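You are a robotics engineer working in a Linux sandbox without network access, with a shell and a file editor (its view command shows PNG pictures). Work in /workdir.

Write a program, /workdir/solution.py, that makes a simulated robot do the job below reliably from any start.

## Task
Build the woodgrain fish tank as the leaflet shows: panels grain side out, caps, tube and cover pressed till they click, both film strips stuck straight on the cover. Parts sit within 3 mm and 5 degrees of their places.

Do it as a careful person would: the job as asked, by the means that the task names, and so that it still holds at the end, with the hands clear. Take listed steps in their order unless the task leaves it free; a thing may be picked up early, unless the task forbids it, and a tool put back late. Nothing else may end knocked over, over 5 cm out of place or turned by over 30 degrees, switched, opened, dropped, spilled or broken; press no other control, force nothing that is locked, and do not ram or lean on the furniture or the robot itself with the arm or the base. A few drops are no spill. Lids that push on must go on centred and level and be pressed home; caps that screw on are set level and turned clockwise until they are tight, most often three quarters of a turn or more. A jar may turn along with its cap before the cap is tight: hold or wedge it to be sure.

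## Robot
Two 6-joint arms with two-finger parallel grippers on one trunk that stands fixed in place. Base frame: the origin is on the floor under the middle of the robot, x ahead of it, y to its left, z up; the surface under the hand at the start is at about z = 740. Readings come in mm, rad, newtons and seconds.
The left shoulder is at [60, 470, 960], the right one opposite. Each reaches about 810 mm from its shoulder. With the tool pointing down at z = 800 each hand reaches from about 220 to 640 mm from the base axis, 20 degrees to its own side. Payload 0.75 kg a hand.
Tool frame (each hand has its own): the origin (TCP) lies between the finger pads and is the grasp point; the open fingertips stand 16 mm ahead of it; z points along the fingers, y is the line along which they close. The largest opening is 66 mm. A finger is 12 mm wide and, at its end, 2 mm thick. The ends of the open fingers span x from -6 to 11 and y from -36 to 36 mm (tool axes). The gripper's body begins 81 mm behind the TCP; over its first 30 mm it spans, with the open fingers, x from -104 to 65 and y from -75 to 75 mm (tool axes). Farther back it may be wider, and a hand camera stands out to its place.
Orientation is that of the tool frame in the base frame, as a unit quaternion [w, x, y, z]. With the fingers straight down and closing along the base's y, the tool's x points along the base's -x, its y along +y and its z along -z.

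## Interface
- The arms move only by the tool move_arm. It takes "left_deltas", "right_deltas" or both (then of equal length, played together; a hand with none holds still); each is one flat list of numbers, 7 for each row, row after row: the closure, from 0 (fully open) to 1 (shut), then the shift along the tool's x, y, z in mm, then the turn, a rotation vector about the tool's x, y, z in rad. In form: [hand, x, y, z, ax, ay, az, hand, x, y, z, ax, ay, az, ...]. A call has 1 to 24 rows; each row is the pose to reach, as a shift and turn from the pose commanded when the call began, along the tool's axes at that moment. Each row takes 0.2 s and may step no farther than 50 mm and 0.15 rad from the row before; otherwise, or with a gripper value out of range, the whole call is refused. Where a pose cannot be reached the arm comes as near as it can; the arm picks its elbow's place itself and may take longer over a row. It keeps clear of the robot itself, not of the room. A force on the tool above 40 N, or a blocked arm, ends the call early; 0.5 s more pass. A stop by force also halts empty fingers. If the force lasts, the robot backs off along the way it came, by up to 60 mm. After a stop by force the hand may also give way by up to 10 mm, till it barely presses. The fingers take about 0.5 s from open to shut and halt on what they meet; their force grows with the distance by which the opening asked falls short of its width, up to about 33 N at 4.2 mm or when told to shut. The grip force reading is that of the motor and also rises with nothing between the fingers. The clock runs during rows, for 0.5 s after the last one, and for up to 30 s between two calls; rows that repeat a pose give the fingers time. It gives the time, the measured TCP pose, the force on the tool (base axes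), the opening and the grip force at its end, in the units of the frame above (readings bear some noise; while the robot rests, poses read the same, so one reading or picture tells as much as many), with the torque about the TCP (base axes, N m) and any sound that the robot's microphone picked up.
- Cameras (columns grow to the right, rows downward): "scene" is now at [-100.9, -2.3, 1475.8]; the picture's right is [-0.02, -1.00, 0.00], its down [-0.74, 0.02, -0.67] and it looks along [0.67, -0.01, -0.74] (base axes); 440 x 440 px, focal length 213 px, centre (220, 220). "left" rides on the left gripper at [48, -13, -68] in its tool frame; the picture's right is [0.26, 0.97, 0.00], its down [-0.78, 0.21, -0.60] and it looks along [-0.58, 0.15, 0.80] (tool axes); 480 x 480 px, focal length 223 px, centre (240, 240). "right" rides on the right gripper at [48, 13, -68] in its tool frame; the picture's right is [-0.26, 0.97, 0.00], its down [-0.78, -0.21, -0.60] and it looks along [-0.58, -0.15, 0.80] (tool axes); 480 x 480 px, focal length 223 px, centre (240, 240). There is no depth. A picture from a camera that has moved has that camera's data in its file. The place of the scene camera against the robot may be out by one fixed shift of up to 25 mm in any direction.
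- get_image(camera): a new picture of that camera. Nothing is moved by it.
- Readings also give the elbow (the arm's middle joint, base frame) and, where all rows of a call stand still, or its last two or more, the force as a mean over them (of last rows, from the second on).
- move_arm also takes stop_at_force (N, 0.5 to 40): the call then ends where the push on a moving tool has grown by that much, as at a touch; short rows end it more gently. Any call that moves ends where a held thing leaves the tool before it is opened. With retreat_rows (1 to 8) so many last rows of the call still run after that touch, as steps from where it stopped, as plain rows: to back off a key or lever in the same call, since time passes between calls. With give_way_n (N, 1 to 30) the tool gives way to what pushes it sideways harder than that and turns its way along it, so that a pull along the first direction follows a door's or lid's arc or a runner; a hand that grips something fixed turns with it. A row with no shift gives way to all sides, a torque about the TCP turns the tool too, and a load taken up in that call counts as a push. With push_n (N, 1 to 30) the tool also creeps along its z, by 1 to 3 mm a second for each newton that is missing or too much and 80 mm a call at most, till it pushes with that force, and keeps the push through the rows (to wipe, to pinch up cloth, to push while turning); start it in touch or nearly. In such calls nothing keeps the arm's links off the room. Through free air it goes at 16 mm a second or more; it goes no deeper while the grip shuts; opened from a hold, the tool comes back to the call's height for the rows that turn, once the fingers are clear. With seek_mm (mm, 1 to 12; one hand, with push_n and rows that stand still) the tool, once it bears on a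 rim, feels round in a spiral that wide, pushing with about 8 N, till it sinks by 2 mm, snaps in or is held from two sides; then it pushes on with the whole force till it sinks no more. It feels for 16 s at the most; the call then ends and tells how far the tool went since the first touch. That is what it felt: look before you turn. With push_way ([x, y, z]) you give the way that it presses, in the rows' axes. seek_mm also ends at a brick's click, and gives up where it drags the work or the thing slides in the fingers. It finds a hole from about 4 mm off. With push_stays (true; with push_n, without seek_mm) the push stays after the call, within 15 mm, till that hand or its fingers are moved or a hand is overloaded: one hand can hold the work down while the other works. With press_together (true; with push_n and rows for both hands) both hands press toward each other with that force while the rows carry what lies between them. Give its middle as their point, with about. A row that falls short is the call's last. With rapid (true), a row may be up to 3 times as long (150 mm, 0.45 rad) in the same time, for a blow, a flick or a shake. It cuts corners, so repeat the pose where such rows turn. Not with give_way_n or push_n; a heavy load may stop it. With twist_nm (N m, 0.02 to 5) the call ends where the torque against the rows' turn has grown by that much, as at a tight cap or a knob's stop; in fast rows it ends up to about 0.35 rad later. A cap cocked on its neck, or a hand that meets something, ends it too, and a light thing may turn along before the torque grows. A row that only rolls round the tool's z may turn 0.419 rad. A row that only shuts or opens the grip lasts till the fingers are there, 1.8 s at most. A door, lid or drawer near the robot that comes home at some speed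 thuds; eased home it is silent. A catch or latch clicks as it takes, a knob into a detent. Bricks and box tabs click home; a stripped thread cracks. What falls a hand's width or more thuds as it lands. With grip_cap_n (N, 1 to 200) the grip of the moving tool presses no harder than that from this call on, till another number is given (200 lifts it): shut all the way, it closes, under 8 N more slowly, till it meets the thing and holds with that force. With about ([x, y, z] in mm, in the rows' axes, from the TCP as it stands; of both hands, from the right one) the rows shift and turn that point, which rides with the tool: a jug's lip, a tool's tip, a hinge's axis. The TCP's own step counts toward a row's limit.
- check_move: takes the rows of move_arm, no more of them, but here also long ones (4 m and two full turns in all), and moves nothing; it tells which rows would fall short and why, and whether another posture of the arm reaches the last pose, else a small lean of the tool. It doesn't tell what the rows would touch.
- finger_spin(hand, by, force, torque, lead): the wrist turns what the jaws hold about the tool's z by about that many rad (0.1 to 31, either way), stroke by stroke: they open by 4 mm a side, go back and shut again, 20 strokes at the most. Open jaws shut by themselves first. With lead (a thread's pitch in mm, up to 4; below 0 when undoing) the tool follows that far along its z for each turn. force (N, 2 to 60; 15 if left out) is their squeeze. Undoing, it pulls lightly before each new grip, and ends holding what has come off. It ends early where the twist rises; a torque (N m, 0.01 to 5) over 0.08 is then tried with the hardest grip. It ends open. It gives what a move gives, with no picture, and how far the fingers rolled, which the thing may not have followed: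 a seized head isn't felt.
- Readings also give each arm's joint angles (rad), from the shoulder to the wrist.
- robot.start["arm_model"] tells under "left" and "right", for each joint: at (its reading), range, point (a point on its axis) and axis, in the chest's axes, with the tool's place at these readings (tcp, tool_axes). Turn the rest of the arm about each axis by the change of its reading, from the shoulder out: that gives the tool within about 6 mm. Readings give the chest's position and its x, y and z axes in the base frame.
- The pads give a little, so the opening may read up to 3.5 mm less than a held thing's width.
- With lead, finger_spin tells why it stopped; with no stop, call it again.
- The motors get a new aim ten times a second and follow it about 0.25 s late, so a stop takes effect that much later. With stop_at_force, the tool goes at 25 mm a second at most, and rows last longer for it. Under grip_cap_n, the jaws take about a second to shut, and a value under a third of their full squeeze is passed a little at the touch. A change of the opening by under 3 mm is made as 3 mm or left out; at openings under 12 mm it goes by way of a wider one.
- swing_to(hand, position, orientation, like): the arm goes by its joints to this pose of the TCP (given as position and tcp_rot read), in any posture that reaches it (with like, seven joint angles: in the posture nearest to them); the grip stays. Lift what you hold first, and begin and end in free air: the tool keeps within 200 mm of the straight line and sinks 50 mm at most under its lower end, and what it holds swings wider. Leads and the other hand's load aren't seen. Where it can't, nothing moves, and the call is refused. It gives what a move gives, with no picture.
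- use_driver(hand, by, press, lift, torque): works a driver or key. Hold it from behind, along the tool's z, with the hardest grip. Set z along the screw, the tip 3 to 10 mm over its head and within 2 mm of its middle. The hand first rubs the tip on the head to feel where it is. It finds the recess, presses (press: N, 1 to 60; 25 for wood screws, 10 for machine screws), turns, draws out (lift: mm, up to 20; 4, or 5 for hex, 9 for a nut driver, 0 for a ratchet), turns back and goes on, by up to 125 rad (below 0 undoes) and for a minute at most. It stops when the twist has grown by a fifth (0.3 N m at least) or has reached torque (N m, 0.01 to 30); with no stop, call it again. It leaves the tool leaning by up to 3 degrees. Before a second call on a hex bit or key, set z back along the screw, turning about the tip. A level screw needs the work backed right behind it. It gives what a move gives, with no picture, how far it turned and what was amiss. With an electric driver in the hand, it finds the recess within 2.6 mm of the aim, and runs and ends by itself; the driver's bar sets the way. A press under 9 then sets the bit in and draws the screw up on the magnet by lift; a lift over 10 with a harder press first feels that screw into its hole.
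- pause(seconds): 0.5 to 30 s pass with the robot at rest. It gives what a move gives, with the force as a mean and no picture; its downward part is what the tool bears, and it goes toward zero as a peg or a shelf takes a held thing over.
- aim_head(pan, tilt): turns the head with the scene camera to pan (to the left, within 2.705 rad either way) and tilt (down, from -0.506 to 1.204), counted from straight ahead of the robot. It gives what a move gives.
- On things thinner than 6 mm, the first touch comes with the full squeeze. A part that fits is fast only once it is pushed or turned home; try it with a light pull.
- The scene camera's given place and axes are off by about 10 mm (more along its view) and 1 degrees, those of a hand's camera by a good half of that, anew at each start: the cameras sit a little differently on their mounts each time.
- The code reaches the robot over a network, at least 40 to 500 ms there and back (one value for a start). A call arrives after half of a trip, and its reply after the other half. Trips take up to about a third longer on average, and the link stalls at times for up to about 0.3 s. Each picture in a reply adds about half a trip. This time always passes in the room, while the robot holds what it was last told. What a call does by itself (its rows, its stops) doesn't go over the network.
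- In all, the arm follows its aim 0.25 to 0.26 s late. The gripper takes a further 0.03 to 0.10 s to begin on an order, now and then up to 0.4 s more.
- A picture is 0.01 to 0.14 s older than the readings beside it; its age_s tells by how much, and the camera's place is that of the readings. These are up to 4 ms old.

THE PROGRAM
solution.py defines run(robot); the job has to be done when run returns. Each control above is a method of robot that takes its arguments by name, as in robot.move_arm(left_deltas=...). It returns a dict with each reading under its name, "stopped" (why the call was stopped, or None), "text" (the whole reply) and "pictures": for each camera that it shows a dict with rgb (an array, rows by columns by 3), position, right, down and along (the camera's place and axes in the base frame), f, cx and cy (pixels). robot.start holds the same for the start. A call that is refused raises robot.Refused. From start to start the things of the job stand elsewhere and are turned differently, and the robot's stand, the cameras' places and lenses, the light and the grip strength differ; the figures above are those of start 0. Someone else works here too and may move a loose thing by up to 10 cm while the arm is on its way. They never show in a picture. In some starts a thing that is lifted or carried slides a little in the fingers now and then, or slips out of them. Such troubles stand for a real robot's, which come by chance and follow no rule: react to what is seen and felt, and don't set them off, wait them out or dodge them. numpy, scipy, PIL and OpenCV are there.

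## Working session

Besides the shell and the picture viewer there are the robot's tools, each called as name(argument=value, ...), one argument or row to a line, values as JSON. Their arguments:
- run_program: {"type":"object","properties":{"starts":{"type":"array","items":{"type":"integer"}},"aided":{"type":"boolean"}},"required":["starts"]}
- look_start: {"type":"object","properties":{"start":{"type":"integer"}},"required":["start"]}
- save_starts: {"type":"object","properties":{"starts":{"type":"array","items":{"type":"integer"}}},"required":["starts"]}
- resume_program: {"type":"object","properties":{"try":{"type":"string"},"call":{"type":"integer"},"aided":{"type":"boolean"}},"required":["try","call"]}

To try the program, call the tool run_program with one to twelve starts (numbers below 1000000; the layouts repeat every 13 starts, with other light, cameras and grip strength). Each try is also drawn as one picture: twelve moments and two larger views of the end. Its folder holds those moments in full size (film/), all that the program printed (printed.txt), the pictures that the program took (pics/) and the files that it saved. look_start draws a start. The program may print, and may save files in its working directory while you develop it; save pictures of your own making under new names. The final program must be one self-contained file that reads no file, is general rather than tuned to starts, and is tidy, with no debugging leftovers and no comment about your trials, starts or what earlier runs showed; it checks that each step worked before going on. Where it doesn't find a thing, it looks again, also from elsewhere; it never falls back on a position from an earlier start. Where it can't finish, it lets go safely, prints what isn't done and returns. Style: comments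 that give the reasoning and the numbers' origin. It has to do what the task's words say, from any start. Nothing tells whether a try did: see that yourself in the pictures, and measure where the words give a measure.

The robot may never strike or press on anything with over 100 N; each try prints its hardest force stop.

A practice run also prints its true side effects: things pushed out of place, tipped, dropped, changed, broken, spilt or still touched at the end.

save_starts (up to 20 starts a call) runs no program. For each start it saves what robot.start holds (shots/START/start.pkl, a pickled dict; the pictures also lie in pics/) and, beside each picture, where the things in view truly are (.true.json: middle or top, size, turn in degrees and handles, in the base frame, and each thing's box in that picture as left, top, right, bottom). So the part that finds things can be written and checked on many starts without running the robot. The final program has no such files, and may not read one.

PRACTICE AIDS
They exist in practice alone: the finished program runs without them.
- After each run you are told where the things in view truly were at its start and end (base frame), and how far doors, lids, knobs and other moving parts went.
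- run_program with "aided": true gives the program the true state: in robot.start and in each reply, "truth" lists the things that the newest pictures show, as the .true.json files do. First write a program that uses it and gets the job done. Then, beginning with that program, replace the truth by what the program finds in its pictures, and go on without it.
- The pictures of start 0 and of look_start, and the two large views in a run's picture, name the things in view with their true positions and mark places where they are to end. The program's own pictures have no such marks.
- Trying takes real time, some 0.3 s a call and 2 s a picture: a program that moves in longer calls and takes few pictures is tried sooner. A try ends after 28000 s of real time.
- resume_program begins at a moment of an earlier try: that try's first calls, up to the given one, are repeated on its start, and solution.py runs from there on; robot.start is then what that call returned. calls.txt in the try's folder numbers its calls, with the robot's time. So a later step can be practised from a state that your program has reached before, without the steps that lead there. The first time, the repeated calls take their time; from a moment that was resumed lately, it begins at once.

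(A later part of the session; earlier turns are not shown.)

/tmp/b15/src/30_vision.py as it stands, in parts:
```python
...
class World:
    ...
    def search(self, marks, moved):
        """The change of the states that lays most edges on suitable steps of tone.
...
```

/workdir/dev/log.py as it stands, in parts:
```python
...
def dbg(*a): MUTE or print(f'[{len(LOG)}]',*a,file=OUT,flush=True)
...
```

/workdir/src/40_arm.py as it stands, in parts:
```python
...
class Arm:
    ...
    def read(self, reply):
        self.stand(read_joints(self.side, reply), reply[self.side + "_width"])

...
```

```bash
cd /workdir; for s in 204 209 218 214 207; do echo == $s; grep "SLIDE\|PEEL\|LETGO\|TROUBLE\|find film\|take_back" runs/055_start$s/dbg.txt | sed -n '/PEEL/,$p' | cut -c1-175 | head -22; done
```

```text
== 204
[520] PEEL [-27.8   0.2  23.9  -0.    0.    0.1] [([309, 44, 772], 0, -90.0), ([364, 44, 772], 0, -90.0)]
[538] LETGO right
[545] TROUBLE the film strip has slipped out
[545] take_back
[547] TROUBLE stopped on the way
[572] find film strip True [-133.   23.   24.    0.   -0.   -0.] 4s
[572] SLIDE [ 1.7 23.2 -0.1  0.  -0.  -0.3] [([311, 65, 768], 0, -90.0), ([364, 44, 772], 0, -90.0)]
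[598] find film strip True [-133.   20.   25.   -0.    0.   -0.] 5s
[598] SLIDE [ 2.3 19.5  0.1 -0.   0.  -0.4] [([311, 64, 767], 0, -90.0), ([364, 43, 772], 0, -90.0)]
[620] find film strip False [-135.    0.   25.    0.    0.   -0.] 4s
[638] find film strip False [-135.    0.   25.    0.    0.   -0.] 4s
[638] PEEL [27.9  0.7 24.1  0.  -0.1  0. ] [([311, 63, 767], 0, -90.0), ([364, 43, 772], 0, -90.0)]
[720] find film strip False [-135.    0.   25.    0.    0.   -0.] 4s
[738] find film strip False [-135.    0.   25.    0.    0.   -0.] 3s
[738] TROUBLE the film strip isn't in sight
[751] find film strip True [-133.   19.   25.   -0.    0.   -0.] 4s
[751] SLIDE [ 2.3 19.   0.1 -0.   0.  -0.3] [([311, 63, 767], 0, -90.0), ([517, 33, 912], 0, -88.0)]
[775] find film strip True [-133.   19.   25.   -0.    0.   -0.] 3s
[775] SLIDE [ 2.2 18.6  0.  -0.   0.  -0.3] [([311, 63, 766], 0, -90.0), ([517, 33, 912], 0, -88.0)]
[799] find film strip False [-135.   -0.   24.   -0.   -0.   -0.] 4s
[817] find film strip False [-135.   -0.   24.   -0.   -0.   -0.] 3s
[817] TROUBLE the film strip isn't in sight
== 209
[702] PEEL [-27.7   0.3  24.2  -0.   -0.    0.1] [([358, 45, 772], 0, -89.0), ([413, 46, 772], 0, -89.0)]
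[722] LETGO right
[727] TROUBLE the film strip has slipped out
[727] take_back
[752] find film strip True [-133.   18.   25.   -0.    0.    1.] 3s
[752] SLIDE [ 1.7 17.5  0.3 -0.2  0.   0.9] [([359, 62, 771], 0, -88.0), ([412, 47, 772], 0, -89.0)]
[774] find film strip True [-133.   15.   25.   -0.    0.    1.] 4s
[774] SLIDE [ 1.8 15.2  0.2 -0.   0.   0.9] [([359, 62, 771], 0, -88.0), ([412, 46, 772], 0, -89.0)]
[798] find film strip True [-133.   18.   25.   -0.    0.    1.] 4s
[798] SLIDE [ 1.7 17.6  0.2 -0.2  0.   0.9] [([359, 62, 771], 0, -88.0), ([412, 46, 772], 0, -89.0)]
[820] find film strip True [-134.   18.   24.   -0.    0.    1.] 4s
[820] SLIDE [ 1.4 18.1 -0.2 -0.1  0.   0.7] [([359, 61, 771], 0, -88.0), ([412, 46, 772], 0, -89.0)]
[843] find film strip True [-133.   17.   25.   -0.    0.    1.] 4s
[843] SLIDE [ 1.9 16.8  0.2 -0.2  0.   1.1] [([360, 61, 771], 0, -88.0), ([412, 46, 772], 0, -89.0)]
[865] find film strip True [-133.   17.   25.   -0.    0.    1.] 4s
[865] SLIDE [ 1.8 17.   0.1 -0.2  0.   0.9] [([360, 61, 771], 0, -88.0), ([412, 46, 772], 0, -89.0)]
[889] find film strip True [-134.   35.   24.   -0.    0.    0.] 3s
[889] SLIDE [ 1.1 35.4 -0.1 -0.   0.   0.5] [([360, 61, 771], 0, -88.0), ([412, 46, 772], 0, -89.0)]
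[916] find film strip True [-133.   16.   25.   -0.    0.    1.] 4s
[916] SLIDE [ 2.  16.5  0.1 -0.2  0.   1.1] [([360, 61, 771], 0, -88.0), ([412, 45, 772], 0, -89.0)]
[938] find film strip True [-133.   17.   24.   -0.    0.    1.] 3s
[938] SLIDE [ 1.7 16.8 -0.1 -0.1  0.   0.8] [([360, 60, 771], 0, -88.0), ([413, 45, 772], 0, -89.0)]
== 218
[545] PEEL [-28.    0.2  24.    0.   -0.   -0. ] [([310, 50, 772], 0, -90.0), ([365, 50, 772], 0, -90.0)]
[565] LETGO right
[572] TROUBLE the film strip has slipped out
[572] take_back
[574] TROUBLE stopped on the way
[598] find film strip True [-132.   22.   24.   -0.   -0.    0.] 5s
[598] SLIDE [ 3.4 22.4 -0.2 -0.  -0.   0. ] [([314, 70, 770], 0, -89.0), ([365, 50, 772], 0, -90.0)]
[622] find film strip True [-132.   22.   24.   -0.   -0.    0.] 4s
[622] SLIDE [ 3.5 21.6 -0.2 -0.  -0.   0.1] [([314, 70, 770], 0, -89.0), ([365, 50, 772], 0, -90.0)]
[646] find film strip True [-131.   18.   24.   -0.   -0.    0.] 
[646] SLIDE [ 3.6 18.3 -0.2 -0.1 -0.   0.2] [([314, 69, 770], 0, -89.0), ([365, 50, 772], 0, -90.0)]
[670] find film strip True [-131.   19.   24.   -0.   -0.    0.] 
[670] SLIDE [ 3.7 19.3 -0.1 -0.1 -0.   0.4] [([314, 69, 770], 0, -89.0), ([365, 49, 772], 0, -90.0)]
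[694] find film strip True [-131.   14.   24.    0.   -0.    0.] 4s
[694] SLIDE [ 3.8 14.2 -0.3  0.  -0.   0.5] [([314, 69, 770], 0, -89.0), ([365, 49, 772], 0, -90.0)]
[718] find film strip True [-132.   21.   24.   -0.   -0.   -0.] 4s
[718] SLIDE [ 3.2 21.  -0.1 -0.  -0.  -0.1] [([314, 69, 770], 0, -89.0), ([365, 49, 772], 0, -90.0)]
[740] find film strip True [-132.   19.   24.   -0.   -0.    0.] 4s
[740] SLIDE [ 3.3 19.1 -0.  -0.1 -0.   0.2] [([314, 68, 770], 0, -89.0), ([365, 49, 772], 0, -90.0)]
[763] find film strip True [-131.   19.   24.   -0.    0.    0.] 4s
[763] SLIDE [ 3.6 18.7 -0.1 -0.1  0.   0.4] [([314, 68, 770], 0, -89.0), ([365, 49, 772], 0, -90.0)]
[786] find film strip True [-131.   13.   24.   -0.   -0.    1.] 5s
== 214
[567] PEEL [-27.7   0.1  24.1   0.    0.    0. ] [([360, 0, 772], 0, -90.0), ([415, 0, 772], 0, -90.0)]
[585] LETGO left
[592] TROUBLE the film strip has slipped out
[592] take_back
[616] find film strip False [-135.    0.   24.    0.    0.    0.] 4s
[634] find film strip False [-135.    0.   24.    0.    0.    0.] 3s
[634] PEEL [28.  -1.4 24.1 -0.  -0.   0.1] [([359, -22, 762], 1, -90.0), ([415, -2, 772], 0, -89.0)]
[716] find film strip False [-135.    0.   24.    0.    0.    0.] 3s
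[734] find film strip False [-135.    0.   24.    0.    0.    0.] 2s
[734] TROUBLE the film strip isn't in sight
[747] find film strip False [-135.    0.   24.    0.    0.    0.] 3s
[765] find film strip False [-135.    0.   24.    0.    0.    0.] 2s
[765] TROUBLE the film strip isn't in sight
[778] find film strip False [-135.    0.   24.    0.    0.    0.] 4s
[796] find film strip False [-135.    0.   24.    0.    0.    0.] 2s
[796] TROUBLE the film strip isn't in sight
[809] find film strip False [-135.    0.   24.    0.    0.    0.] 3s
[827] find film strip False [-135.    0.   24.    0.    0.    0.] 3s
[827] TROUBLE the film strip isn't in sight
[840] find film strip False [-135.    0.   24.    0.    0.    0.] 3s
[858] find film strip False [-135.    0.   24.    0.    0.    0.] 2s
[858] TROUBLE the film strip isn't in sight
== 207
[541] PEEL [-27.8   0.3  24.1  -0.    0.    0. ] [([360, 0, 772], 0, -90.0), ([415, 0, 772], 0, -90.0)]
[559] LETGO right
[564] TROUBLE the film strip has slipped out
[564] take_back
[589] find film strip True [-136.   22.   24.   -0.    0.   -1.] 
[589] SLIDE [-1.2 22.4 -0.3 -0.1  0.  -0.7] [([359, 20, 770], 0, -90.0), ([415, 0, 772], 0, -90.0)]
[611] find film strip True [-136.   22.   24.   -0.    0.   -1.] 3s
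[611] SLIDE [-1.1 22.1 -0.3 -0.1  0.  -0.6] [([359, 20, 770], 0, -90.0), ([415, 0, 772], 0, -90.0)]
[633] find film strip True [-136.   22.   24.   -0.   -0.   -1.] 
[633] SLIDE [-1.1 21.9 -0.3 -0.1 -0.  -0.6] [([359, 20, 769], 0, -90.0), ([415, 0, 772], 0, -90.0)]
[656] find film strip True [-136.   21.   24.   -0.   -0.   -0.] 
[656] SLIDE [-1.  21.5 -0.3 -0.1 -0.  -0.5] [([359, 20, 769], 0, -90.0), ([415, 0, 772], 0, -90.0)]
[680] find film strip True [-136.   22.   24.   -0.    0.   -1.] 
[680] SLIDE [-1.  21.5 -0.2 -0.1  0.  -0.5] [([359, 20, 769], 0, -90.0), ([415, 0, 772], 0, -90.0)]
[703] find film strip True [-136.   21.   24.   -0.   -0.   -0.] 
[703] SLIDE [-1.  21.3 -0.3 -0.1 -0.  -0.4] [([359, 19, 769], 0, -90.0), ([415, -1, 772], 0, -90.0)]
[726] find film strip True [-136.   21.   24.   -0.   -0.   -0.] 
[726] SLIDE [-1.  20.7 -0.3 -0.1 -0.  -0.4] [([359, 19, 769], 0, -90.0), ([415, -1, 772], 0, -90.0)]
[748] find film strip True [-136.   20.   24.   -0.   -0.   -0.] 
[748] SLIDE [-1.3 20.  -0.3 -0.1 -0.  -0.3] [([359, 18, 769], 0, -90.0), ([415, -1, 772], 0, -90.0)]
[771] find film strip True [-136.   20.   24.   -0.   -0.   -0.] 
[771] SLIDE [-1.5 19.5 -0.3 -0.1 -0.  -0.1] [([359, 17, 769], 0, -90.0), ([415, -2, 772], 0, -90.0)]
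```

```bash
cd /workdir && ls -la --time-style=full-iso runs/055_start2*/film.png | cut -c30-120; grep -l "film strip has slipped" runs/*/dbg.txt | tr '\n' ' '; echo; ls runs | wc -l; grep -l "lay_film" runs/*/dbg.txt | wc -l; sed -n '/PEEL/,$p' runs/055_start204/dbg.txt | head -48 | cut -c1-200
```

```text
525 1970-01-01 00:00:00.000000000 +0000 runs/055_start204/film.png
558 1970-01-01 00:00:00.000000000 +0000 runs/055_start207/film.png
765 1970-01-01 00:00:00.000000000 +0000 runs/055_start209/film.png
451 1970-01-01 00:00:00.000000000 +0000 runs/055_start213/film.png
835 1970-01-01 00:00:00.000000000 +0000 runs/055_start214/film.png
752 1970-01-01 00:00:00.000000000 +0000 runs/055_start218/film.png
runs/027_start45/dbg.txt runs/027_start50/dbg.txt runs/032_start57/dbg.txt runs/032_start63/dbg.txt runs/042_start152/dbg.txt runs/053_start211/dbg.txt runs/055_start204/dbg.txt runs/055_start207/dbg.txt runs/055_start209/dbg.txt runs/055_start214/dbg.txt runs/055_start218/dbg.txt 
261
120
[520] PEEL [-27.8   0.2  23.9  -0.    0.    0.1] [([309, 44, 772], 0, -90.0), ([364, 44, 772], 0, -90.0)]
[524]   look l 0.83/505 short panel 0.38/21 film strip 0.47/32
[525]   look r 0.93/498 finger* 0.67/39
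[526] move (22, 22, -17) [ 1.2  0.2 -7.4 -0.6 -0.1 -0.5] [ 0.3 -0.4 -0.6] [-0.2 -1.2  1.1] [(309, 44, 772, 0), (364, 44, 772, 0)] 2s
[527]   look l 0.88/467 short panel 0.25/16
[528]   look r 0.94/491 cap 0.50/22
[529] move (22, -0.5, -20) [  0.5   0.2 -11.1  -0.1   0.    0.2] [ 0.2 -0.7 -0.8] [-0.5 -0.6  1.2] [(309, 44, 772, 0), (364, 44, 772, 0)] 
[530] move (22, 0, -2) [-0.8  0.4  4.   1.3  0.4  0.4] [ 0.   0.4 -0.1] [ 1.3  1.2 -1.6] [(309, 44, 778, 0), (364, 44, 772, 0)] 3s
[531] move (14, 0, -1) [ 0.   0.4  4.9 -0.4 -0.  -0.4] [ 0.   0.6 -0.2] [ 0.9  1.4 -1.1] [(309, 45, 780, 0), (364, 44, 772, 0)] 2s
[532] move (6, 1.7, -1.5) [-1.5 -0.5 -0.9  1.3  0.3 -0.5] [-0.8 -0.3 -2. ] [-0.7 -1.  -0.3] [(309, 44, 778, 0), (364, 44, 772, 0)] 
[533] move (6, 1.7, -1.5) [ 0.4  0.6  0.9 -0.2 -0.1 -0. ] [ 1.1 -0.3 -0.5] [ 0.5  0.9 -0.3] [(309, 45, 779, 0), (364, 44, 772, 0)] 2s
[535] move (0, -4, 12) [-0.1  0.2  9.5  0.4  0.2 -0.3] [0.  2.9 0.3] [-1.7 -2.6 -0.6] [(309, 44, 785, 0), (364, 44, 772, 0)] 4s
[538] LETGO right
[539] move (0, -9, 24) [ 0.  -0.  24.  -0.1  0.1  0. ] [ 2.5 -0.6 -0.9] [ 0.2 -0.4 -0.1] [(309, 38, 790, 0), (364, 44, 772, 0)] 4s
[540] move (0, -12, 40) [-0.7 -0.3 40.1 -0.2  0.   0.6] [ 0.4 -0.5 -0.7] [ 0.9  1.4 -1.4] [(308, 36, 798, 20), (364, 44, 772, 0)] 4s
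[541] move (0, -6, 55) [-1.4 -0.5 55.   0.1  0.1  0.2] [-0.8 -0.3 -1. ] [ 0.4 -0.8 -1.3] [(308, 45, 807, 29), (364, 44, 772, 0)] 3s
[542] move (0, -1, 55) [-0.5  0.5 55.3 -0.7 -0.   1.2] [ 1.5 -0.2 -0.6] [2.1 1.8 0.2] [(308, 52, 807, 27), (364, 44, 772, 0)] 3s
[543] move (0, np.float64(0.2516378539841324), 55) [-1.2 -0.4 54.8  0.4  0.   0.3] [ 0.2  0.2 -0.7] [ 0.6  0.8 -0.3] [(308, 52, 807, 29), (364, 44, 772, 0)] 2s
[544] move (0, np.float64(2.3323929768487632), 55) [-0.9 -0.1 54.9 -0.5  0.1  1. ] [-0.6  0.4 -1.5] [-0.2 -0.3 -0.6] [(308, 53, 806, 29), (364, 44, 772, 0)] 3s
[545] move (0, np.float64(3.9825543453067107), 55) [-0.7 -0.6 55.1  0.1 -0.1  0.1] [ 1.   0.  -1.8] [-0.1  0.9 -1.2] [(310, 55, 807, 29), (364, 44, 772, 0)] 3s
[545] TROUBLE the film strip has slipped out
[545] take_back
[546] move (0, -2, 28) [-0.1 -0.7 28.6  0.9 -0.1 -1. ] [ 0.8 -0.4  0.1] [-1.5 -0.9 -0.6] [(310, 52, 794, 1), (364, 44, 772, 0)] 3s
[547]   >> stopped in row 12 (left hand): the held thing left the tool; the commanded pose is now the measured one | 
[547] TROUBLE stopped on the way
[552]   look l 0.89/355 short panel 0.33/15
[553]   look r 0.96/334 cap 0.67/15
[559] search
[560]   look s 0.97/152
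[563]   look l 0.89/542 short panel 0.42/60 film strip 0.64/14
[565]   look l 0.92/559 cap 0.56/16
[569]   look r 1.00/618
[571]   look r 0.97/526
[572] find film strip True [-133.   23.   24.    0.   -0.   -0.] 4s
[572] SLIDE [ 1.7 23.2 -0.1  0.  -0.  -0.3] [([311, 65, 768], 0, -90.0), ([364, 44, 772], 0, -90.0)]
[575]   look l 0.92/381 finger* 0.61/18
[581] push 3 tip [309.   61.3 781.4] force [0.6 1.5 7.3] 
[582] push 5 tip [310.3  55.  781.3] force [-4.6 17.  19.1] 4s
[583] push 0.15 tip [310.2  55.1 781.4] force [-0.3  1.8  3.9] 2s
[584] search
[587]   look s 0.97/145
[590]   look l 0.91/537 short panel 0.47/60
[592]   look l 0.93/554 cap 0.54/13
[595]   look r 0.99/601
[597]   look r 0.96/521
[598] find film strip True [-133.   20.   25.   -0.    0.   -0.] 5s
[598] SLIDE [ 2.3 19.5  0.1 -0.   0.  -0.4] [([311, 64, 767], 0, -90.0), ([364, 43, 772], 0, -90.0)]
[600]   look l 0.90/583
```

```bash
cd /workdir && cat exp/mend.py; sed -n '/SPILT/,$p' runs/055_start213/dbg.txt | grep -v "look\|push" | cut -c1-190 | head -50
```

```text
# mechanics only: even starts lay the cover upside down and right it; odd starts peel a strip and put it back
import os
START=int(os.getcwd().split('start')[-1].split('_')[0].split('/')[0]); G=np.random.default_rng(START)
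def tru(h,key): return [([round(v,1) for v in t['centre']],t.get('tilt'),t.get('yaw')) for t in h.rig.robot.truth or [] if key in t['name']]
def spill(h):
    b,c=h.bench,h.bench.cover; arms=h.rig.arms
    h.take_stock(c); require(c.found,'lost')
    if c.capsized:
        if c.hand:
            arm=next(a for a in arms if a.held); spots=[p for s in free_spots(c,Room(standing(b))) for p in s]
            for _ in range(20):
                r=plan_route(c,[spots[i] for i in G.choice(len(spots),3)],[arm])
                if r: break
            h.set_down(arm,r[0].goal) if r else h.put_aside(arm)
            dbg('SPILT',c.centre,tru(h,'cover'))
            c.local=shift(*G.normal(0,20,2),60)@c.local@turn(1,np.pi)@turn(2,G.normal(0,.3)); c.mark(False)
        return True
    _ms=meeting_spots; globals()['meeting_spots']=lambda s=0:_ms(True)
    try: route=plan_route(c,sum(_ms(True),[]),arms,'in the air',[(a,g) for a in arms for g in c.grasps if g.inside and g.pose[2,2]>.95])
    finally: globals()['meeting_spots']=_ms
    require(route,'no spill')
    h.hand_over(*route) if c.hand else h.pick(c,route[0].arm,route[0].grasp)
def right(h):
    b,c=h.bench,h.bench.cover
    h.take_stock(c); require(c.found,'lost'); dbg('COVER',c.centre,c.pose[:3,2].round(2),tru(h,'cover'))
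    if not c.capsized:
        if c.hand: h.put_aside(next(a for a in h.rig.arms if a.held)); h.take_stock(c); dbg('RIGHTED',c.centre,tru(h,'cover'))
        return True
    if not (c.inspected or c.hand): h.make_way_for(h.nearer_arm(c.centre)); return h.inspect(c,h.nearer_arm(c.centre))
    route=plan_righting(c,h.rig.arms)
    if not route and c.hand: h.put_aside(next(a for a in h.rig.arms if a.held)); return False
    require(route,'no route')
    h.hand_over(*route) if c.hand else h.pick(c,route[0].arm,route[0].grasp)
def film(h,k):
    b=h.bench; h.take_stock(*b.strips); strip=min(b.strips,key=lambda s:s.centre[0]); require(strip.found,'lost')
    for a in h.rig.arms: h.make_way_for(a)
    dbg('BEFORE',k,s6(inv(b.block.pose)@strip.pose),tru(h,'strip'))
    if h.recentre(strip): return False
    c=b.cover; loc=c.local; c.local=inv(c.parent.pose)@b.board.pose@shift(62,0,133); c.found=False
    try: ends=Ends(h.rig,strip,FILM_PLACES['top'])
    finally: c.local=loc; c.found=True
    try: h.peel(strip,ends); dbg('PEELED',[a.width for a in h.rig.arms])
    except Trouble: dbg('PEELFAIL',[a.width for a in h.rig.arms]); [h.look(a.camera) for a in h.rig.arms]
    if k%3==2:
        a=h.rig.arms[k//3%2]; h.rig.grip({a:6}); h.rig.follow({a:a.line(a.tool.pose@inv(ends.pose(a,(0,0,0)))@ends.pose(a,(0,16,11)))},20,free=False); h.rig.grip({a:0.0}); dbg('LETGO',a.side)
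        h.look(a.camera); dbg('DANGLE',tru(h,'strip'))
    h.take_back(ends); h.look(h.rig.left.camera); dbg('BACK',tru(h,'strip'))
    for a in h.rig.arms[::(-1)**k]: h.release(ends,a)
    h.recover(); return True
def run(robot):
    h=Worker(robot); h.persist(h.get_bearings)
    if START%2==0:
        for k in range(3): dbg('===== round',k); h.persist(spill,h); h.persist(right,h)
    else:
        h.persist(h.prepare)
        for k in range(9): dbg('===== round',k); h.persist(film,h,k)
[459] SPILT [514.5 466.2 765.5] [([525, 459, 764], 180, 120.0)]
[461] COVER [509.4 476.  885.5] [-0.  0.  1.] [([525, 459, 764], 180, 120.0)]
[461] search
[473] find cover True [ 82. 363.  -4.  -2.  -1.  27.] 86s
[473] inspect cover left
[480] find cover True [ 78. 360.   0.   0.  -1.  29.] 64s
[480] COVER [509.1 466.7 765. ] [-0. -0.  1.] [([525, 459, 764], 180, 120.0)]
[480] plan_route cover left 0.2 at [ 0.  7. 15.] dir [ 0.  -0.3 -1. ] to [501. 101. 882.] 
[480] pick cover left
[487] clasp True width 53.4 off [-0.4  0.  -2.2  0.  -0.3  0. ] 
[489] COVER [508.8 465.2 807.2] [0. 0. 1.] [([521, 457, 806], 180, 119.0)]
[489] plan_route cover left 1.6 at [ 0.  6. 13.] dir [-0.  -0.3 -1. ] to [501. 101. 882.] 
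[489] insert left
[498] height 20.9 at [ 3.2 -1.9 18.5 -1.  -1.5  0.4] +-1.4 
[504] height 18.6 at [ 1.   1.4 18.4  0.1 -0.  -0. ] +-1.4 
[506] height 17.5 at [ 0.7  2.2 17.1 -0.2 -0.1 -0.3] +-1.4 
[508] height 15.9 at [ 0.2  3.9 15.7 -0.1 -0.2 -0.5] +-1.4 
[510] height 21.1 at [ 1.9  2.5 18.  -1.8 -0.1 -0.6] +-1.6 
[513] TROUBLE the cover has slipped out
[517] COVER [499.4 102.  927.8] [ 0. -0.  1.] [([506, 95, 918], 180, 91.0)]
[517] search
[528] find cover True [ 62.  -5. 184. 180.   2.  -0.] 3s
[528] inspect cover left
[537] find cover True [ 78.  39.  35.  17. -61.  -9.] 51s
[537] COVER [501.  143.7 790.9] [-0.9 -0.2  0.5] [([506, 95, 918], 180, 91.0)]
[537] best_station [33.2 -6.2 -0.6] -> None 
[537] TROUBLE no hand can take it there
[538] COVER [501.  143.7 790.9] [-0.9 -0.2  0.5] [([506, 95, 918], 180, 91.0)]
[538] search
[549] find cover True [-13.  -9.  -0.  -1.   0. 180.] 17s
[549] inspect cover left
[549] COVER [423.5  96.8 764.6] [-0.  0.  1.] [([506, 95, 918], 180, 91.0)]
[549] best_station [33.3 -6.2 -0.6] -> None 
[549] TROUBLE no hand can take it there
[549] COVER [423.5  96.8 764.6] [-0.  0.  1.] [([506, 95, 918], 180, 91.0)]
[549] search
[560] find cover True [-14.  -1.   0.  -1.   0.  -0.] 2s
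[560] best_station [33.4 -6.1 -0.6] -> None 
[560] TROUBLE no hand can take it there
[560] COVER [423.4 104.6 764.8] [0. 0. 1.] [([506, 95, 918], 180, 91.0)]
[560] search
[571] find cover True [-14.   1.   3.  -0.   0.  -0.] 2s
[571] best_station [33.4 -6.1 -0.6] -> None 
[571] TROUBLE no hand can take it there
[571] COVER [423.4 106.2 767.4] [0. 0. 1.] [([506, 95, 918], 180, 91.0)]
[571] search
[582] find cover True [-14.  -0.   5.  -0.   0.  -0.] 3s
[582] best_station [33.4 -6.1 -0.6] -> None 
[582] TROUBLE no hand can take it there
[582] COVER [423.4 105.6 769.8] [0. 0. 1.] [([506, 95, 918], 180, 91.0)]
```

```bash
cd /workdir && for r in 042_start152 053_start211 032_start57 032_start63; do echo == $r; grep -B9 -A7 -m1 "film strip has slipped" runs/$r/dbg.txt | cut -c1-185; done; echo; grep -h "left the tool" runs/0[345]*/dbg.txt | wc -l; for f in runs/0[345]*/dbg.txt; do sed -n '/lay_film/,$p' $f | grep -H --label=$f ">> stop" | cut -c1-150; done | head -30; grep -n "class Rig" -A95 src/40_arm.py | sed -n 1,110p
```

```text
== 042_start152
[697]   look r 0.66/252 finger* 0.00/17 film strip 0.31/58
[697] see_strip 0.28125 [ 1.9  0.1 12.3  0.1 -0.1 -2.1] 2s
[698] move (0, np.float64(1.0438699986148017), 7) [ 0.   0.6  6.5 -0.4 -0.   0.2] [-1.4 -0.9 -1.3] [ 5.6  2.9 -0.4] [(523, 29, 922, 1), (364, 43, 772, 0)] 4s
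[699] move (0, np.float64(2.1761939868395026), 4.5) [-0.   0.8  6.1 -0.6 -0.2  0.2] [ 1.7 -1.8  0.3] [ 3.1  2.9 -0.7] [(522, 28, 921, 1), (364, 43, 772, 0)] 4s
[700] move (0, np.float64(2.354794885493073), 2.5) [-0.2  0.   4.4 -0.2 -0.4  0.3] [ 2.3 -1.7 -1. ] [-4.   0.7 -2.1] [(522, 27, 920, 1), (364, 43, 772, 0)] 4s
[701] move (0, np.float64(2.3246475953085626), -1) [ 0.1 -0.1  4.  -0.2 -0.2  0.1] [ 0.7 -2.8  1.4] [-1.7  0.7  0. ] [(523, 27, 919, 0), (364, 43, 772, 0)] 4s
[702]   look l 0.59/316 cover 0.28/36 short panel 0.62/60 film strip 0.37/83
[703]   look r 0.57/286 finger* 0.00/18 film strip 0.18/79
[703] see_strip 0.2777777777777778 [-0.3  0.  -0.1 -0.2  0.  -0.3] 3s
[703] TROUBLE the film strip has slipped out
[703] take_back
[706] move (0, -2, 28) [ 3.2  0.2 39.9  0.2 -0.4 -0.8] [-1.8  1.7 11.3] [-0.6 -2.1  7.1] [(312, 44, 822, 3), (364, 43, 772, 0)] 26s
[707] move (0, 0, 1) [ 8.6  0.5 34.  -0.5 -1.5 -1.3] [-5.4  6.2 27.6] [-3.1 -6.3 19.2] [(317, 44, 824, 1), (364, 43, 772, 0)] 7s
[709]   >> stopped in row 11 (right hand): the force on the tool passed its limit at 40 N (the readings are from after the stop); the commanded pose is now the measured one | 
[714] search
[716]   look s 0.79/159 plinth 0.59/22 long panel 0.38/8 film strip 0.55/11
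[719]   look l 0.89/480 plinth 0.57/23 hood 0.55/49 cover 0.00/16
== 053_start211
[216] move (14, 0, -1) [ 0.5 -0.3  3.8  0.4  0.   0.2] [ 0.3 -0.1 -1.4] [ 0.8  0.6 -1.4] [(359, -10, 781, 0), (414, 1, 772, 0)] 
[217] move (6, 1.7, -1.5) [ 0.3  0.1  1.8  0.5 -0.1  0.6] [-0.2 -0.3 -0.7] [0.5 0.3 0.1] [(359, -10, 781, 0), (414, 1, 772, 0)] 
[219] move (0, -4, 12) [-0.4 -0.3 10.9 -0.6 -0.   0.6] [-0.3 -1.1 -1. ] [ 1.5  1.1 -1.6] [(359, -5, 788, 0), (414, 1, 772, 0)] 3s
[220] move (0, -9, 24) [ 0.1 -1.1 23.1  0.7 -0.   0.4] [ 0.  -0.1 -2.3] [ 1.  0. -1.] [(359, -4, 793, 4), (414, 1, 772, 0)] 3s
[221] move (0, -12, 40) [-0.3 -0.3 38.7  0.4  0.1  0.6] [-0.2  0.7 -1.7] [ 1.4  0.4 -1.3] [(359, -2, 801, 22), (414, 1, 772, 0)] 3s
[222] move (0, -6, 55) [ 0.2 -0.  54.  -0.2  0.1 -0.3] [ 1.2 -0.6 -1.8] [ 2.   0.2 -0.8] [(358, -10, 809, 30), (414, 1, 772, 0)] 3s
[223] move (0, -1, 55) [-0.1 -0.6 54.8  0.2 -0.2 -0.4] [ 0.9 -0.5 -1.7] [0.6 0.2 0.1] [(358, -17, 809, 32), (414, 1, 772, 0)] 2s
[224] move (0, np.float64(0.698358561051948), 55) [-0.3  0.2 54.6 -0.  -0.1 -0.1] [ 0.7 -1.5 -1.1] [-0.1  0.6 -1.1] [(358, -17, 809, 33), (414, 1, 772, 0)] 
[225] move (0, np.float64(2.3146569633467817), 55) [-0.7  0.2 53.6  0.3  0.2 -0.2] [ 0.1  1.3 -1.4] [ 0.   0.7 -0.2] [(358, -21, 809, 32), (414, 1, 772, 0)] 2s
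[225] TROUBLE the film strip has slipped out
[225] PEELFAIL [0.0, 0.3]
[226]   look l 0.84/361 finger* 0.31/13 cover 0.64/44 short panel 0.62/8 tube 0.59/17
[227]   look r 0.91/335 finger* 0.62/13
[227] take_back
[228] move (0, -2, 28) [-0.7  0.3 27.5 -0.1 -0.  -0.3] [ 0.2  0.5 -1.6] [-1.2 -0.3  0.8] [(357, -19, 796, 4), (414, 1, 772, 0)] 3s
[229] move (0, 0, 1) [ 0.3  0.2  1.7 -0.1  0.  -0.3] [ 0.6  0.1 -0.7] [ 0.   0.  -0.4] [(359, -26, 773, 10), (414, 1, 772, 0)] 4s
[230]   look l 0.84/319 finger* 0.45/29 finger* 0.30/10 finger* 0.14/14 hood 0.30/10
== 032_start57
[699]   look r 0.57/255 board 0.52/21 hood 0.20/10 cover 0.24/17 film strip 0.00/53
[699] see_strip 0.06722689075630252 [-7.8  0.3  9.6 -1.4  0.6 -0.5] 3s
[700] move (0, np.float64(5.570862803634794), 7) [ 0.4 -0.3  7.5 -0.6  0.  -0.9] [ 1.2 -0.1 -0.2] [-3.9 -2.1 -0.9] [(452, 79, 907, 31), (363, 100, 772, 0)] 5s
[701] move (0, np.float64(7.580397511699457), 4.5) [ 0.5 -0.7  3.7  0.9  0.2 -0.5] [-1.  -0.2  0.3] [-0.3  0.5 -0.9] [(450, 81, 901, 33), (363, 100, 772, 0)] 3s
[702] move (0, np.float64(9.809348904702846), 2.5) [ 0.8 -1.2  3.3  0.3  0.1 -0.8] [ 4.  -2.   1.8] [-0.2  0.3  0.3] [(451, 83, 900, 35), (363, 100, 772, 0)] 4s
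[703] move (0, np.float64(12.128523962704788), -1) [ 0.2 -1.8  0.9  2.1  0.1 -1.3] [ 1.8 -2.   4.6] [-2.4 -0.9 -0.9] [(451, 84, 899, 34), (363, 100, 772, 0)] 3s
[704]   look l 0.73/353 film strip 0.00/74
[705]   look r 0.61/313 finger* 0.38/8 board 0.50/12 cover 0.53/17 long panel 0.62/8 film strip 0.07/89
[705] see_strip 0.03680981595092025 [-3.5 -0.  -0.1 -0.  -0.   0.1] 3s
[705] TROUBLE the film strip has slipped out
[705] take_back
[708] move (0, -6, 55) [ 1.2  0.6 54.3  0.2 -0.  -1.5] [-1.4  0.8  1.2] [-0.3 -1.6 -1.4] [(265, 172, 769, 79), (363, 100, 772, 0)] 19s
[709] move (0, 0, 1) [ 2.5  0.4  2.5  0.2 -0.3 -0.2] [-1.7  0.4  3.7] [-0.8 -0.2 -0.2] [(254, 158, 730, 54), (363, 100, 772, 0)] 5s
[715] search
[718]   look s 0.99/170
[720]   look l 0.93/230 short panel 0.27/11
[722]   look l 0.92/424
== 032_start63
[543]   look r 0.66/289 finger* 0.00/11 finger* 0.00/9 film strip 0.00/57
[543] see_strip 0.06542056074766356 [-4.5  0.1  8.1 -0.6  0.5  1.2] 3s
[544] move (0, np.float64(3.9907574409431508), 7) [ 0.6 -0.2  6.8 -0.7 -0.2  0.2] [ 0.8 -0.2 -1.2] [ 1.8  1.5 -0.4] [(481, 42, 909, 11), (364, 52, 772, 0)] 5s
[545] move (0, np.float64(4.825256664335868), 4.5) [ 0.1 -0.4  4.   0.3 -0.  -0.6] [ 3.9 -0.3  0.8] [-1.4 -0.4 -0.2] [(482, 43, 909, 11), (364, 52, 772, 0)] 4s
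[546] move (0, np.float64(7.146632267988022), 2.5) [ 1.5 -0.6  5.5  0.3 -0.3  0.1] [ 1.5 -1.3  0.9] [-2.6 -0.8 -1.2] [(483, 44, 910, 11), (364, 52, 772, 0)] 4s
[547] move (0, np.float64(8.140207070727303), -1) [ 1.  -1.3  1.8  3.2 -0.  -0.8] [ 0.9 -0.7  3.1] [-3.2 -0.4 -1.4] [(482, 45, 909, 10), (364, 52, 772, 0)] 5s
[548]   look l 0.71/359 short panel 0.60/81 film strip 0.16/70
[549]   look r 0.67/338 finger* 0.00/13 film strip 0.05/76
[549] see_strip 0.10273972602739725 [-2.4  0.  -0.2 -0.  -0.   1.7] 3s
[549] TROUBLE the film strip has slipped out
[549] take_back
[552] move (0, -6, 55) [ 2.6 -0.  55.1  0.9  0.2 -2. ] [-0.2  0.6  0.2] [-1.7 -1.2 -1.3] [(328, 74, 802, 38), (361, 53, 772, 0)] 30s
[553] move (0, 0, 1) [ 3.9 -0.5  2.8  1.5  0.  -2.5] [ 2.2 -0.1  0.5] [-0.1  0.  -0.1] [(328, 74, 773, 7), (359, 54, 772, 0)] 9s
[559] search
[562]   look s 0.94/141
[564]   look l 0.91/244 plinth 0.23/13 short panel 0.36/14
[566]   look l 0.86/422 film strip 0.55/29 cap 0.44/16

36
runs/042_start152/dbg.txt:[709]   >> stopped in row 11 (right hand): the force on the tool passed its limit at 40 N (the readings are from after the s
runs/044_start169/dbg.txt:[461]   >> stopped in row 7 (right hand): the force on the tool passed its limit at 40 N (the readings are from after the st
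runs/047_start191/dbg.txt:[563]   >> stopped in row 10 (right hand): the force on the tool passed its limit at 82 N (the readings are from after the s
runs/049_start198/dbg.txt:[601]   >> stopped in row 1: the simulation cannot go on; the commanded pose is now the measured one | heard: pop
runs/055_start204/dbg.txt:[547]   >> stopped in row 12 (left hand): the held thing left the tool; the commanded pose is now the measured one | 
runs/055_start218/dbg.txt:[574]   >> stopped in row 12 (left hand): the held thing left the tool; the commanded pose is now the measured one | 
157:class Rig:
158-    """The robot's two arms."""
159-
160-    def __init__(self, robot, world):
161-        self.robot, self.clicks = robot, 0
162-        self.arms = self.left, self.right = [Arm(world, side) for side in SIDE]
163-        self.take(robot.start)
164-
165-    def other(self, arm):
166-        return self.right if arm is self.left else self.left
167-
168-    def take(self, reply):
169-        for arm in self.arms:
170-            arm.read(reply)
171-        self.clicks += bool(re.search("heard:.*(snap|click)", reply["text"]))
172-        return reply
173-
174-    def swing(self, arm, angles):
175-        """The one move to an absolute pose; after it the commanded pose is known."""
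176-        pose = forward(arm.side, angles)
177-        self.take(self.robot.swing_to(hand=arm.side, position=pose[:3, 3].tolist(),
178-                                      orientation=np.roll(Rotation.from_matrix(pose[:3, :3]).as_quat(), 1).tolist(),
179-                                      like=np.insert(angles, 2, 0).tolist()))
180-        arm.aim, arm.adrift = angles, False
181-
182-    def command(self, tracks, **options):
183-        """Plays equally long lists of commanded joint angles, with rows put in where a step
184-        is too long for one. Tells whether they ran to their end."""
185-        tracks = {arm: np.array([arm.aim, *track]) for arm, track in tracks.items()}
186-        splits = np.max([strides(arm.side, track) for arm, track in tracks.items()], 0) // 47 + 1
187-        ticks = np.concatenate([i + np.arange(1, n + 1) / n for i, n in enumerate(splits)])
188-        for first in range(0, len(ticks), 24):
189-            batch = {arm: resample(track, np.arange(len(track)), ticks[first:first + 24]) for arm, track in tracks.items()}
190-            rows = {arm.side + "_deltas": arm.rows(track) for arm, track in batch.items()}
191-            reply = self.take(self.robot.move_arm(**rows, **options))
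192-            cut_short = reply["stopped"] or "out of reach" in reply["text"]
193-            for arm, track in batch.items():
194-                arm.aim, arm.adrift = (arm.tool.joints, True) if cut_short else (track[-1], arm.adrift)
195-            if cut_short:
196-                return False
197-        return True
198-
199-    def follow(self, paths, speed=210.0, free=True, **options):
200-        """Moves arms along their paths, point by point together (mm/s). `free` says that they touch nothing.
201-
202-        The last command is held for two rows while the joints catch up, and then put in the
203-        middle of the dead band, where they stay put instead of creeping on."""
204-        paths = {arm: np.array([arm.tool.angles, *path]) for arm, path in paths.items()}
205-        places = np.r_[0, np.cumsum(np.max([strides(arm.side, path) for arm, path in paths.items()], 0))]
206-        count = int(places[-1] / (ROW_TIME * speed)) + 1
207-        tracks, wanted = {}, {}
208-        for arm, path in paths.items():
209-            angles = resample(path, places, np.linspace(0, places[-1], count + 1))
210-            wanted[arm] = np.array([arm.reading_for(q) for q in angles])
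211-            ways = np.clip(np.diff(wanted[arm], axis=0) * count / 0.001, -1, 1)
212-            track = [q + arm.friction.lag(q, way) for q, way in zip(wanted[arm][1:], ways)]
213-            tracks[arm] = track + [track[-1]] * 2 + [wanted[arm][-1] + arm.friction.lag(wanted[arm][-1])]
214-        done = self.command(tracks, **options)
215-        if done and free:
216-            for arm, q in wanted.items():
217-                way = np.sign(q[-1] - q[-2]) * (np.abs(q[-1] - q[-2]) * count > Friction.SCATTER)
218-                arm.friction.learn(q[-1], tracks[arm][-2] - arm.tool.joints, way, np.abs(q[-1] - q[0]).max())
219-        return done
220-
221-    def grip(self, openings, squeeze=200):
222-        """Opens or shuts hands. The cap on the squeeze (N) stays in force, so each grip sets it anew; 200 lifts it."""
223-        if any(arm.opening != opening for arm, opening in openings.items()):
224-            for arm, opening in openings.items():
225-                arm.opening = opening
226-            self.command({arm: [arm.aim] * 4 for arm in openings}, grip_cap_n=squeeze)
227-
228-
```

```bash
cd /workdir && python3 - <<'E'
import glob,re,collections
W=collections.defaultdict(list)
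for f in sorted(glob.glob('runs/0[345]*/dbg.txt')):
    L=open(f).read().split('\n'); on=False; sp=False
    for l in L:
        if 'SPILT' in l: sp=True
        if re.search(r'\] (pick|hand_over|slide)',l): on='pick cover' in l
        m=re.search(r'clasp (\w+) width ([\d.]+)',l)
        if m and on: W[round(float(m[2]),1)].append(f.split('/')[1][:3]+'/'+f.split('/')[1][9:]+('S' if sp else '')); on=False
for w in sorted(W): print(w,len(W[w]),W[w][:6])
E
grep -n "def feels" -A6 src/40_arm.py; for s in 204 209 218 214 207; do echo == $s; sed -n '/SPILT/,/PEEL/p' runs/055_start$s/dbg.txt | grep "find cover\|inspect\|clasp\|TROUBLE\|SEATED\|hand_over\|SPILT" | cut -c1-130; done
```

```text
2.0 5 ['054/209S', '055/207S', '055/209S', '055/214S', '055/218S']
2.2 1 ['055/204S']
52.4 1 ['054/204S']
52.8 1 ['054/209S']
53.0 1 ['054/218']
53.1 2 ['054/213S', '054/213S']
53.3 2 ['054/207S', '054/209S']
53.4 1 ['055/213S']
53.6 1 ['054/207S']
54.9 7 ['033/61', '033/61', '034/61', '034/68', '034/68', '035/96']
55.0 28 ['032/56', '032/57', '032/63', '032/65', '032/65', '032/66']
55.1 64 ['032/59', '032/60', '033/64', '034/77', '034/77', '034/77']
55.2 46 ['034/79', '034/86', '034/86', '035/102', '035/93', '035/94']
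55.3 2 ['038/118', '046/181']
65.7 2 ['054/207S', '054/207S']
65.8 1 ['054/207S']
65.9 1 ['054/209S']
66.0 5 ['054/207S', '054/207S', '054/207S', '054/218', '054/218']
90:    def feels(self, grasp):
91-        """Whether the shut fingers stand at the grasp's width; the pads give by up to 3.5 mm."""
92-        return max(grasp.width - 4.5, 0.3) < self.width < grasp.width + 2.5
93-
94-    def pieces(self, angles, opening):
95-        pose = self.pose_at(angles)
96-        return [(piece, pose @ frame) for limb, frame in zip(self.limbs, self.limb_frames(angles, opening))
== 204
[432] SPILT [568.3 322.  763.6] [([569, 326, 764], 180, -60.0)]
[445] find cover True [ 124.  284.   29.   47. -174.   -0.] 5s
[445] inspect cover left
[452] find cover True [124. 283.  30. -47. 174.   0.] 63s
[457] clasp True width 2.2 off [ 0.1  0.  -1.   0.  -0.5  0. ] 
[459] hand_over
[467] clasp True width 55.1 off [-0.   0.  -0.3  0.   0.3  0. ] 
[487] clasp True width 55.1 off [-0.1  0.  -1.3  0.   0.3  0. ] 
[518] SEATED [ 0.1  0.2  0.  -0.1  0.  -0. ]
== 209
[523] SPILT [583.7 368.3 765.6] [([575, 370, 764], 180, 121.0)]
[536] find cover True [  94.  330.    5.  -12.   -6. -150.] 68s
[536] inspect cover left
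[545] find cover True [  83.  323.   -3.   -3.   -1. -150.] 63s
[545] TROUBLE no hand can take it there
[557] find cover True [  86.  324.   29.   47. -173.    0.] 
[562] clasp True width 2.0 off [-0.8  0.  -0.8  0.  -0.1  0. ] 
[564] hand_over
[572] clasp True width 55.1 off [-0.6  0.   0.1  0.  -0.1  0. ] 
[584] TROUBLE no hand can take it there
[598] find cover True [-120. -159.   -0.    1.    1. -120.] 2s
[603] clasp True width 55.1 off [-1.4  0.  -0.8  0.   0.   0. ] 
[687] SEATED [ 0.3  0.1 -0.2 -0.6 -0.4  0.2]
== 218
[458] SPILT [563.4 410.4 766.5] [([564, 413, 764], 180, 60.0)]
[472] find cover True [ 119.  364.   30. -174.   47.   -0.] 
[472] inspect cover left
[479] find cover True [ 120.  363.   30. -174.   47.    1.] 79s
[486] clasp True width 2.0 off [-0.3  0.  -2.4  0.  -0.   0. ] 
[488] hand_over
[496] clasp True width 55.1 off [-1.4  0.  -0.4  0.  -0.1  0. ] 
[515] clasp True width 55.1 off [ 0.1  0.  -1.3  0.  -0.1  0. ] 
[543] SEATED [-0.1  0.7 -0.1 -0.   0.   0.4]
== 214
[473] SPILT [525.4 366.6 765.7] [([532, 360, 764], 180, 119.0)]
[486] find cover True [  38.  361.   29. -174.  -46.    1.] 3s
[486] inspect cover left
[493] find cover True [  37.  360.   29. -174.  -46.    1.] 85s
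[500] clasp True width 2.0 off [ 0.   0.  -0.1  0.   0.2  0. ] 
[502] hand_over
[512] clasp True width 55.4 off [-0.2  0.  -0.2  0.   0.1  0. ] 
[532] clasp True width 55.2 off [ 0.9  0.  -0.7  0.  -0.3  0. ] 3s
[564] SEATED [ 0.5  0.5 -0.  -0.   0.   0.2]
== 207
[455] SPILT [613.5 241.5 765.3] [([610, 242, 764], 180, -120.0)]
[469] find cover True [ 116.  243.   29.  -47. -174.   -1.] 6s
[469] inspect cover left
[475] find cover True [ 116.  242.   30.  -46. -174.   -0.] 
[481] clasp True width 2.0 off [-1.3  0.  -0.7  0.  -0.2  0. ] 
[483] hand_over
[490] clasp True width 55.2 off [ 1.3  0.   0.1  0.  -0.   0. ] 
[508] clasp True width 55.1 off [ 0.1  0.  -0.3  0.  -0.1  0. ] 
[539] SEATED [-0.8  0.1 -0.  -0.2 -0.1  0.4]
```

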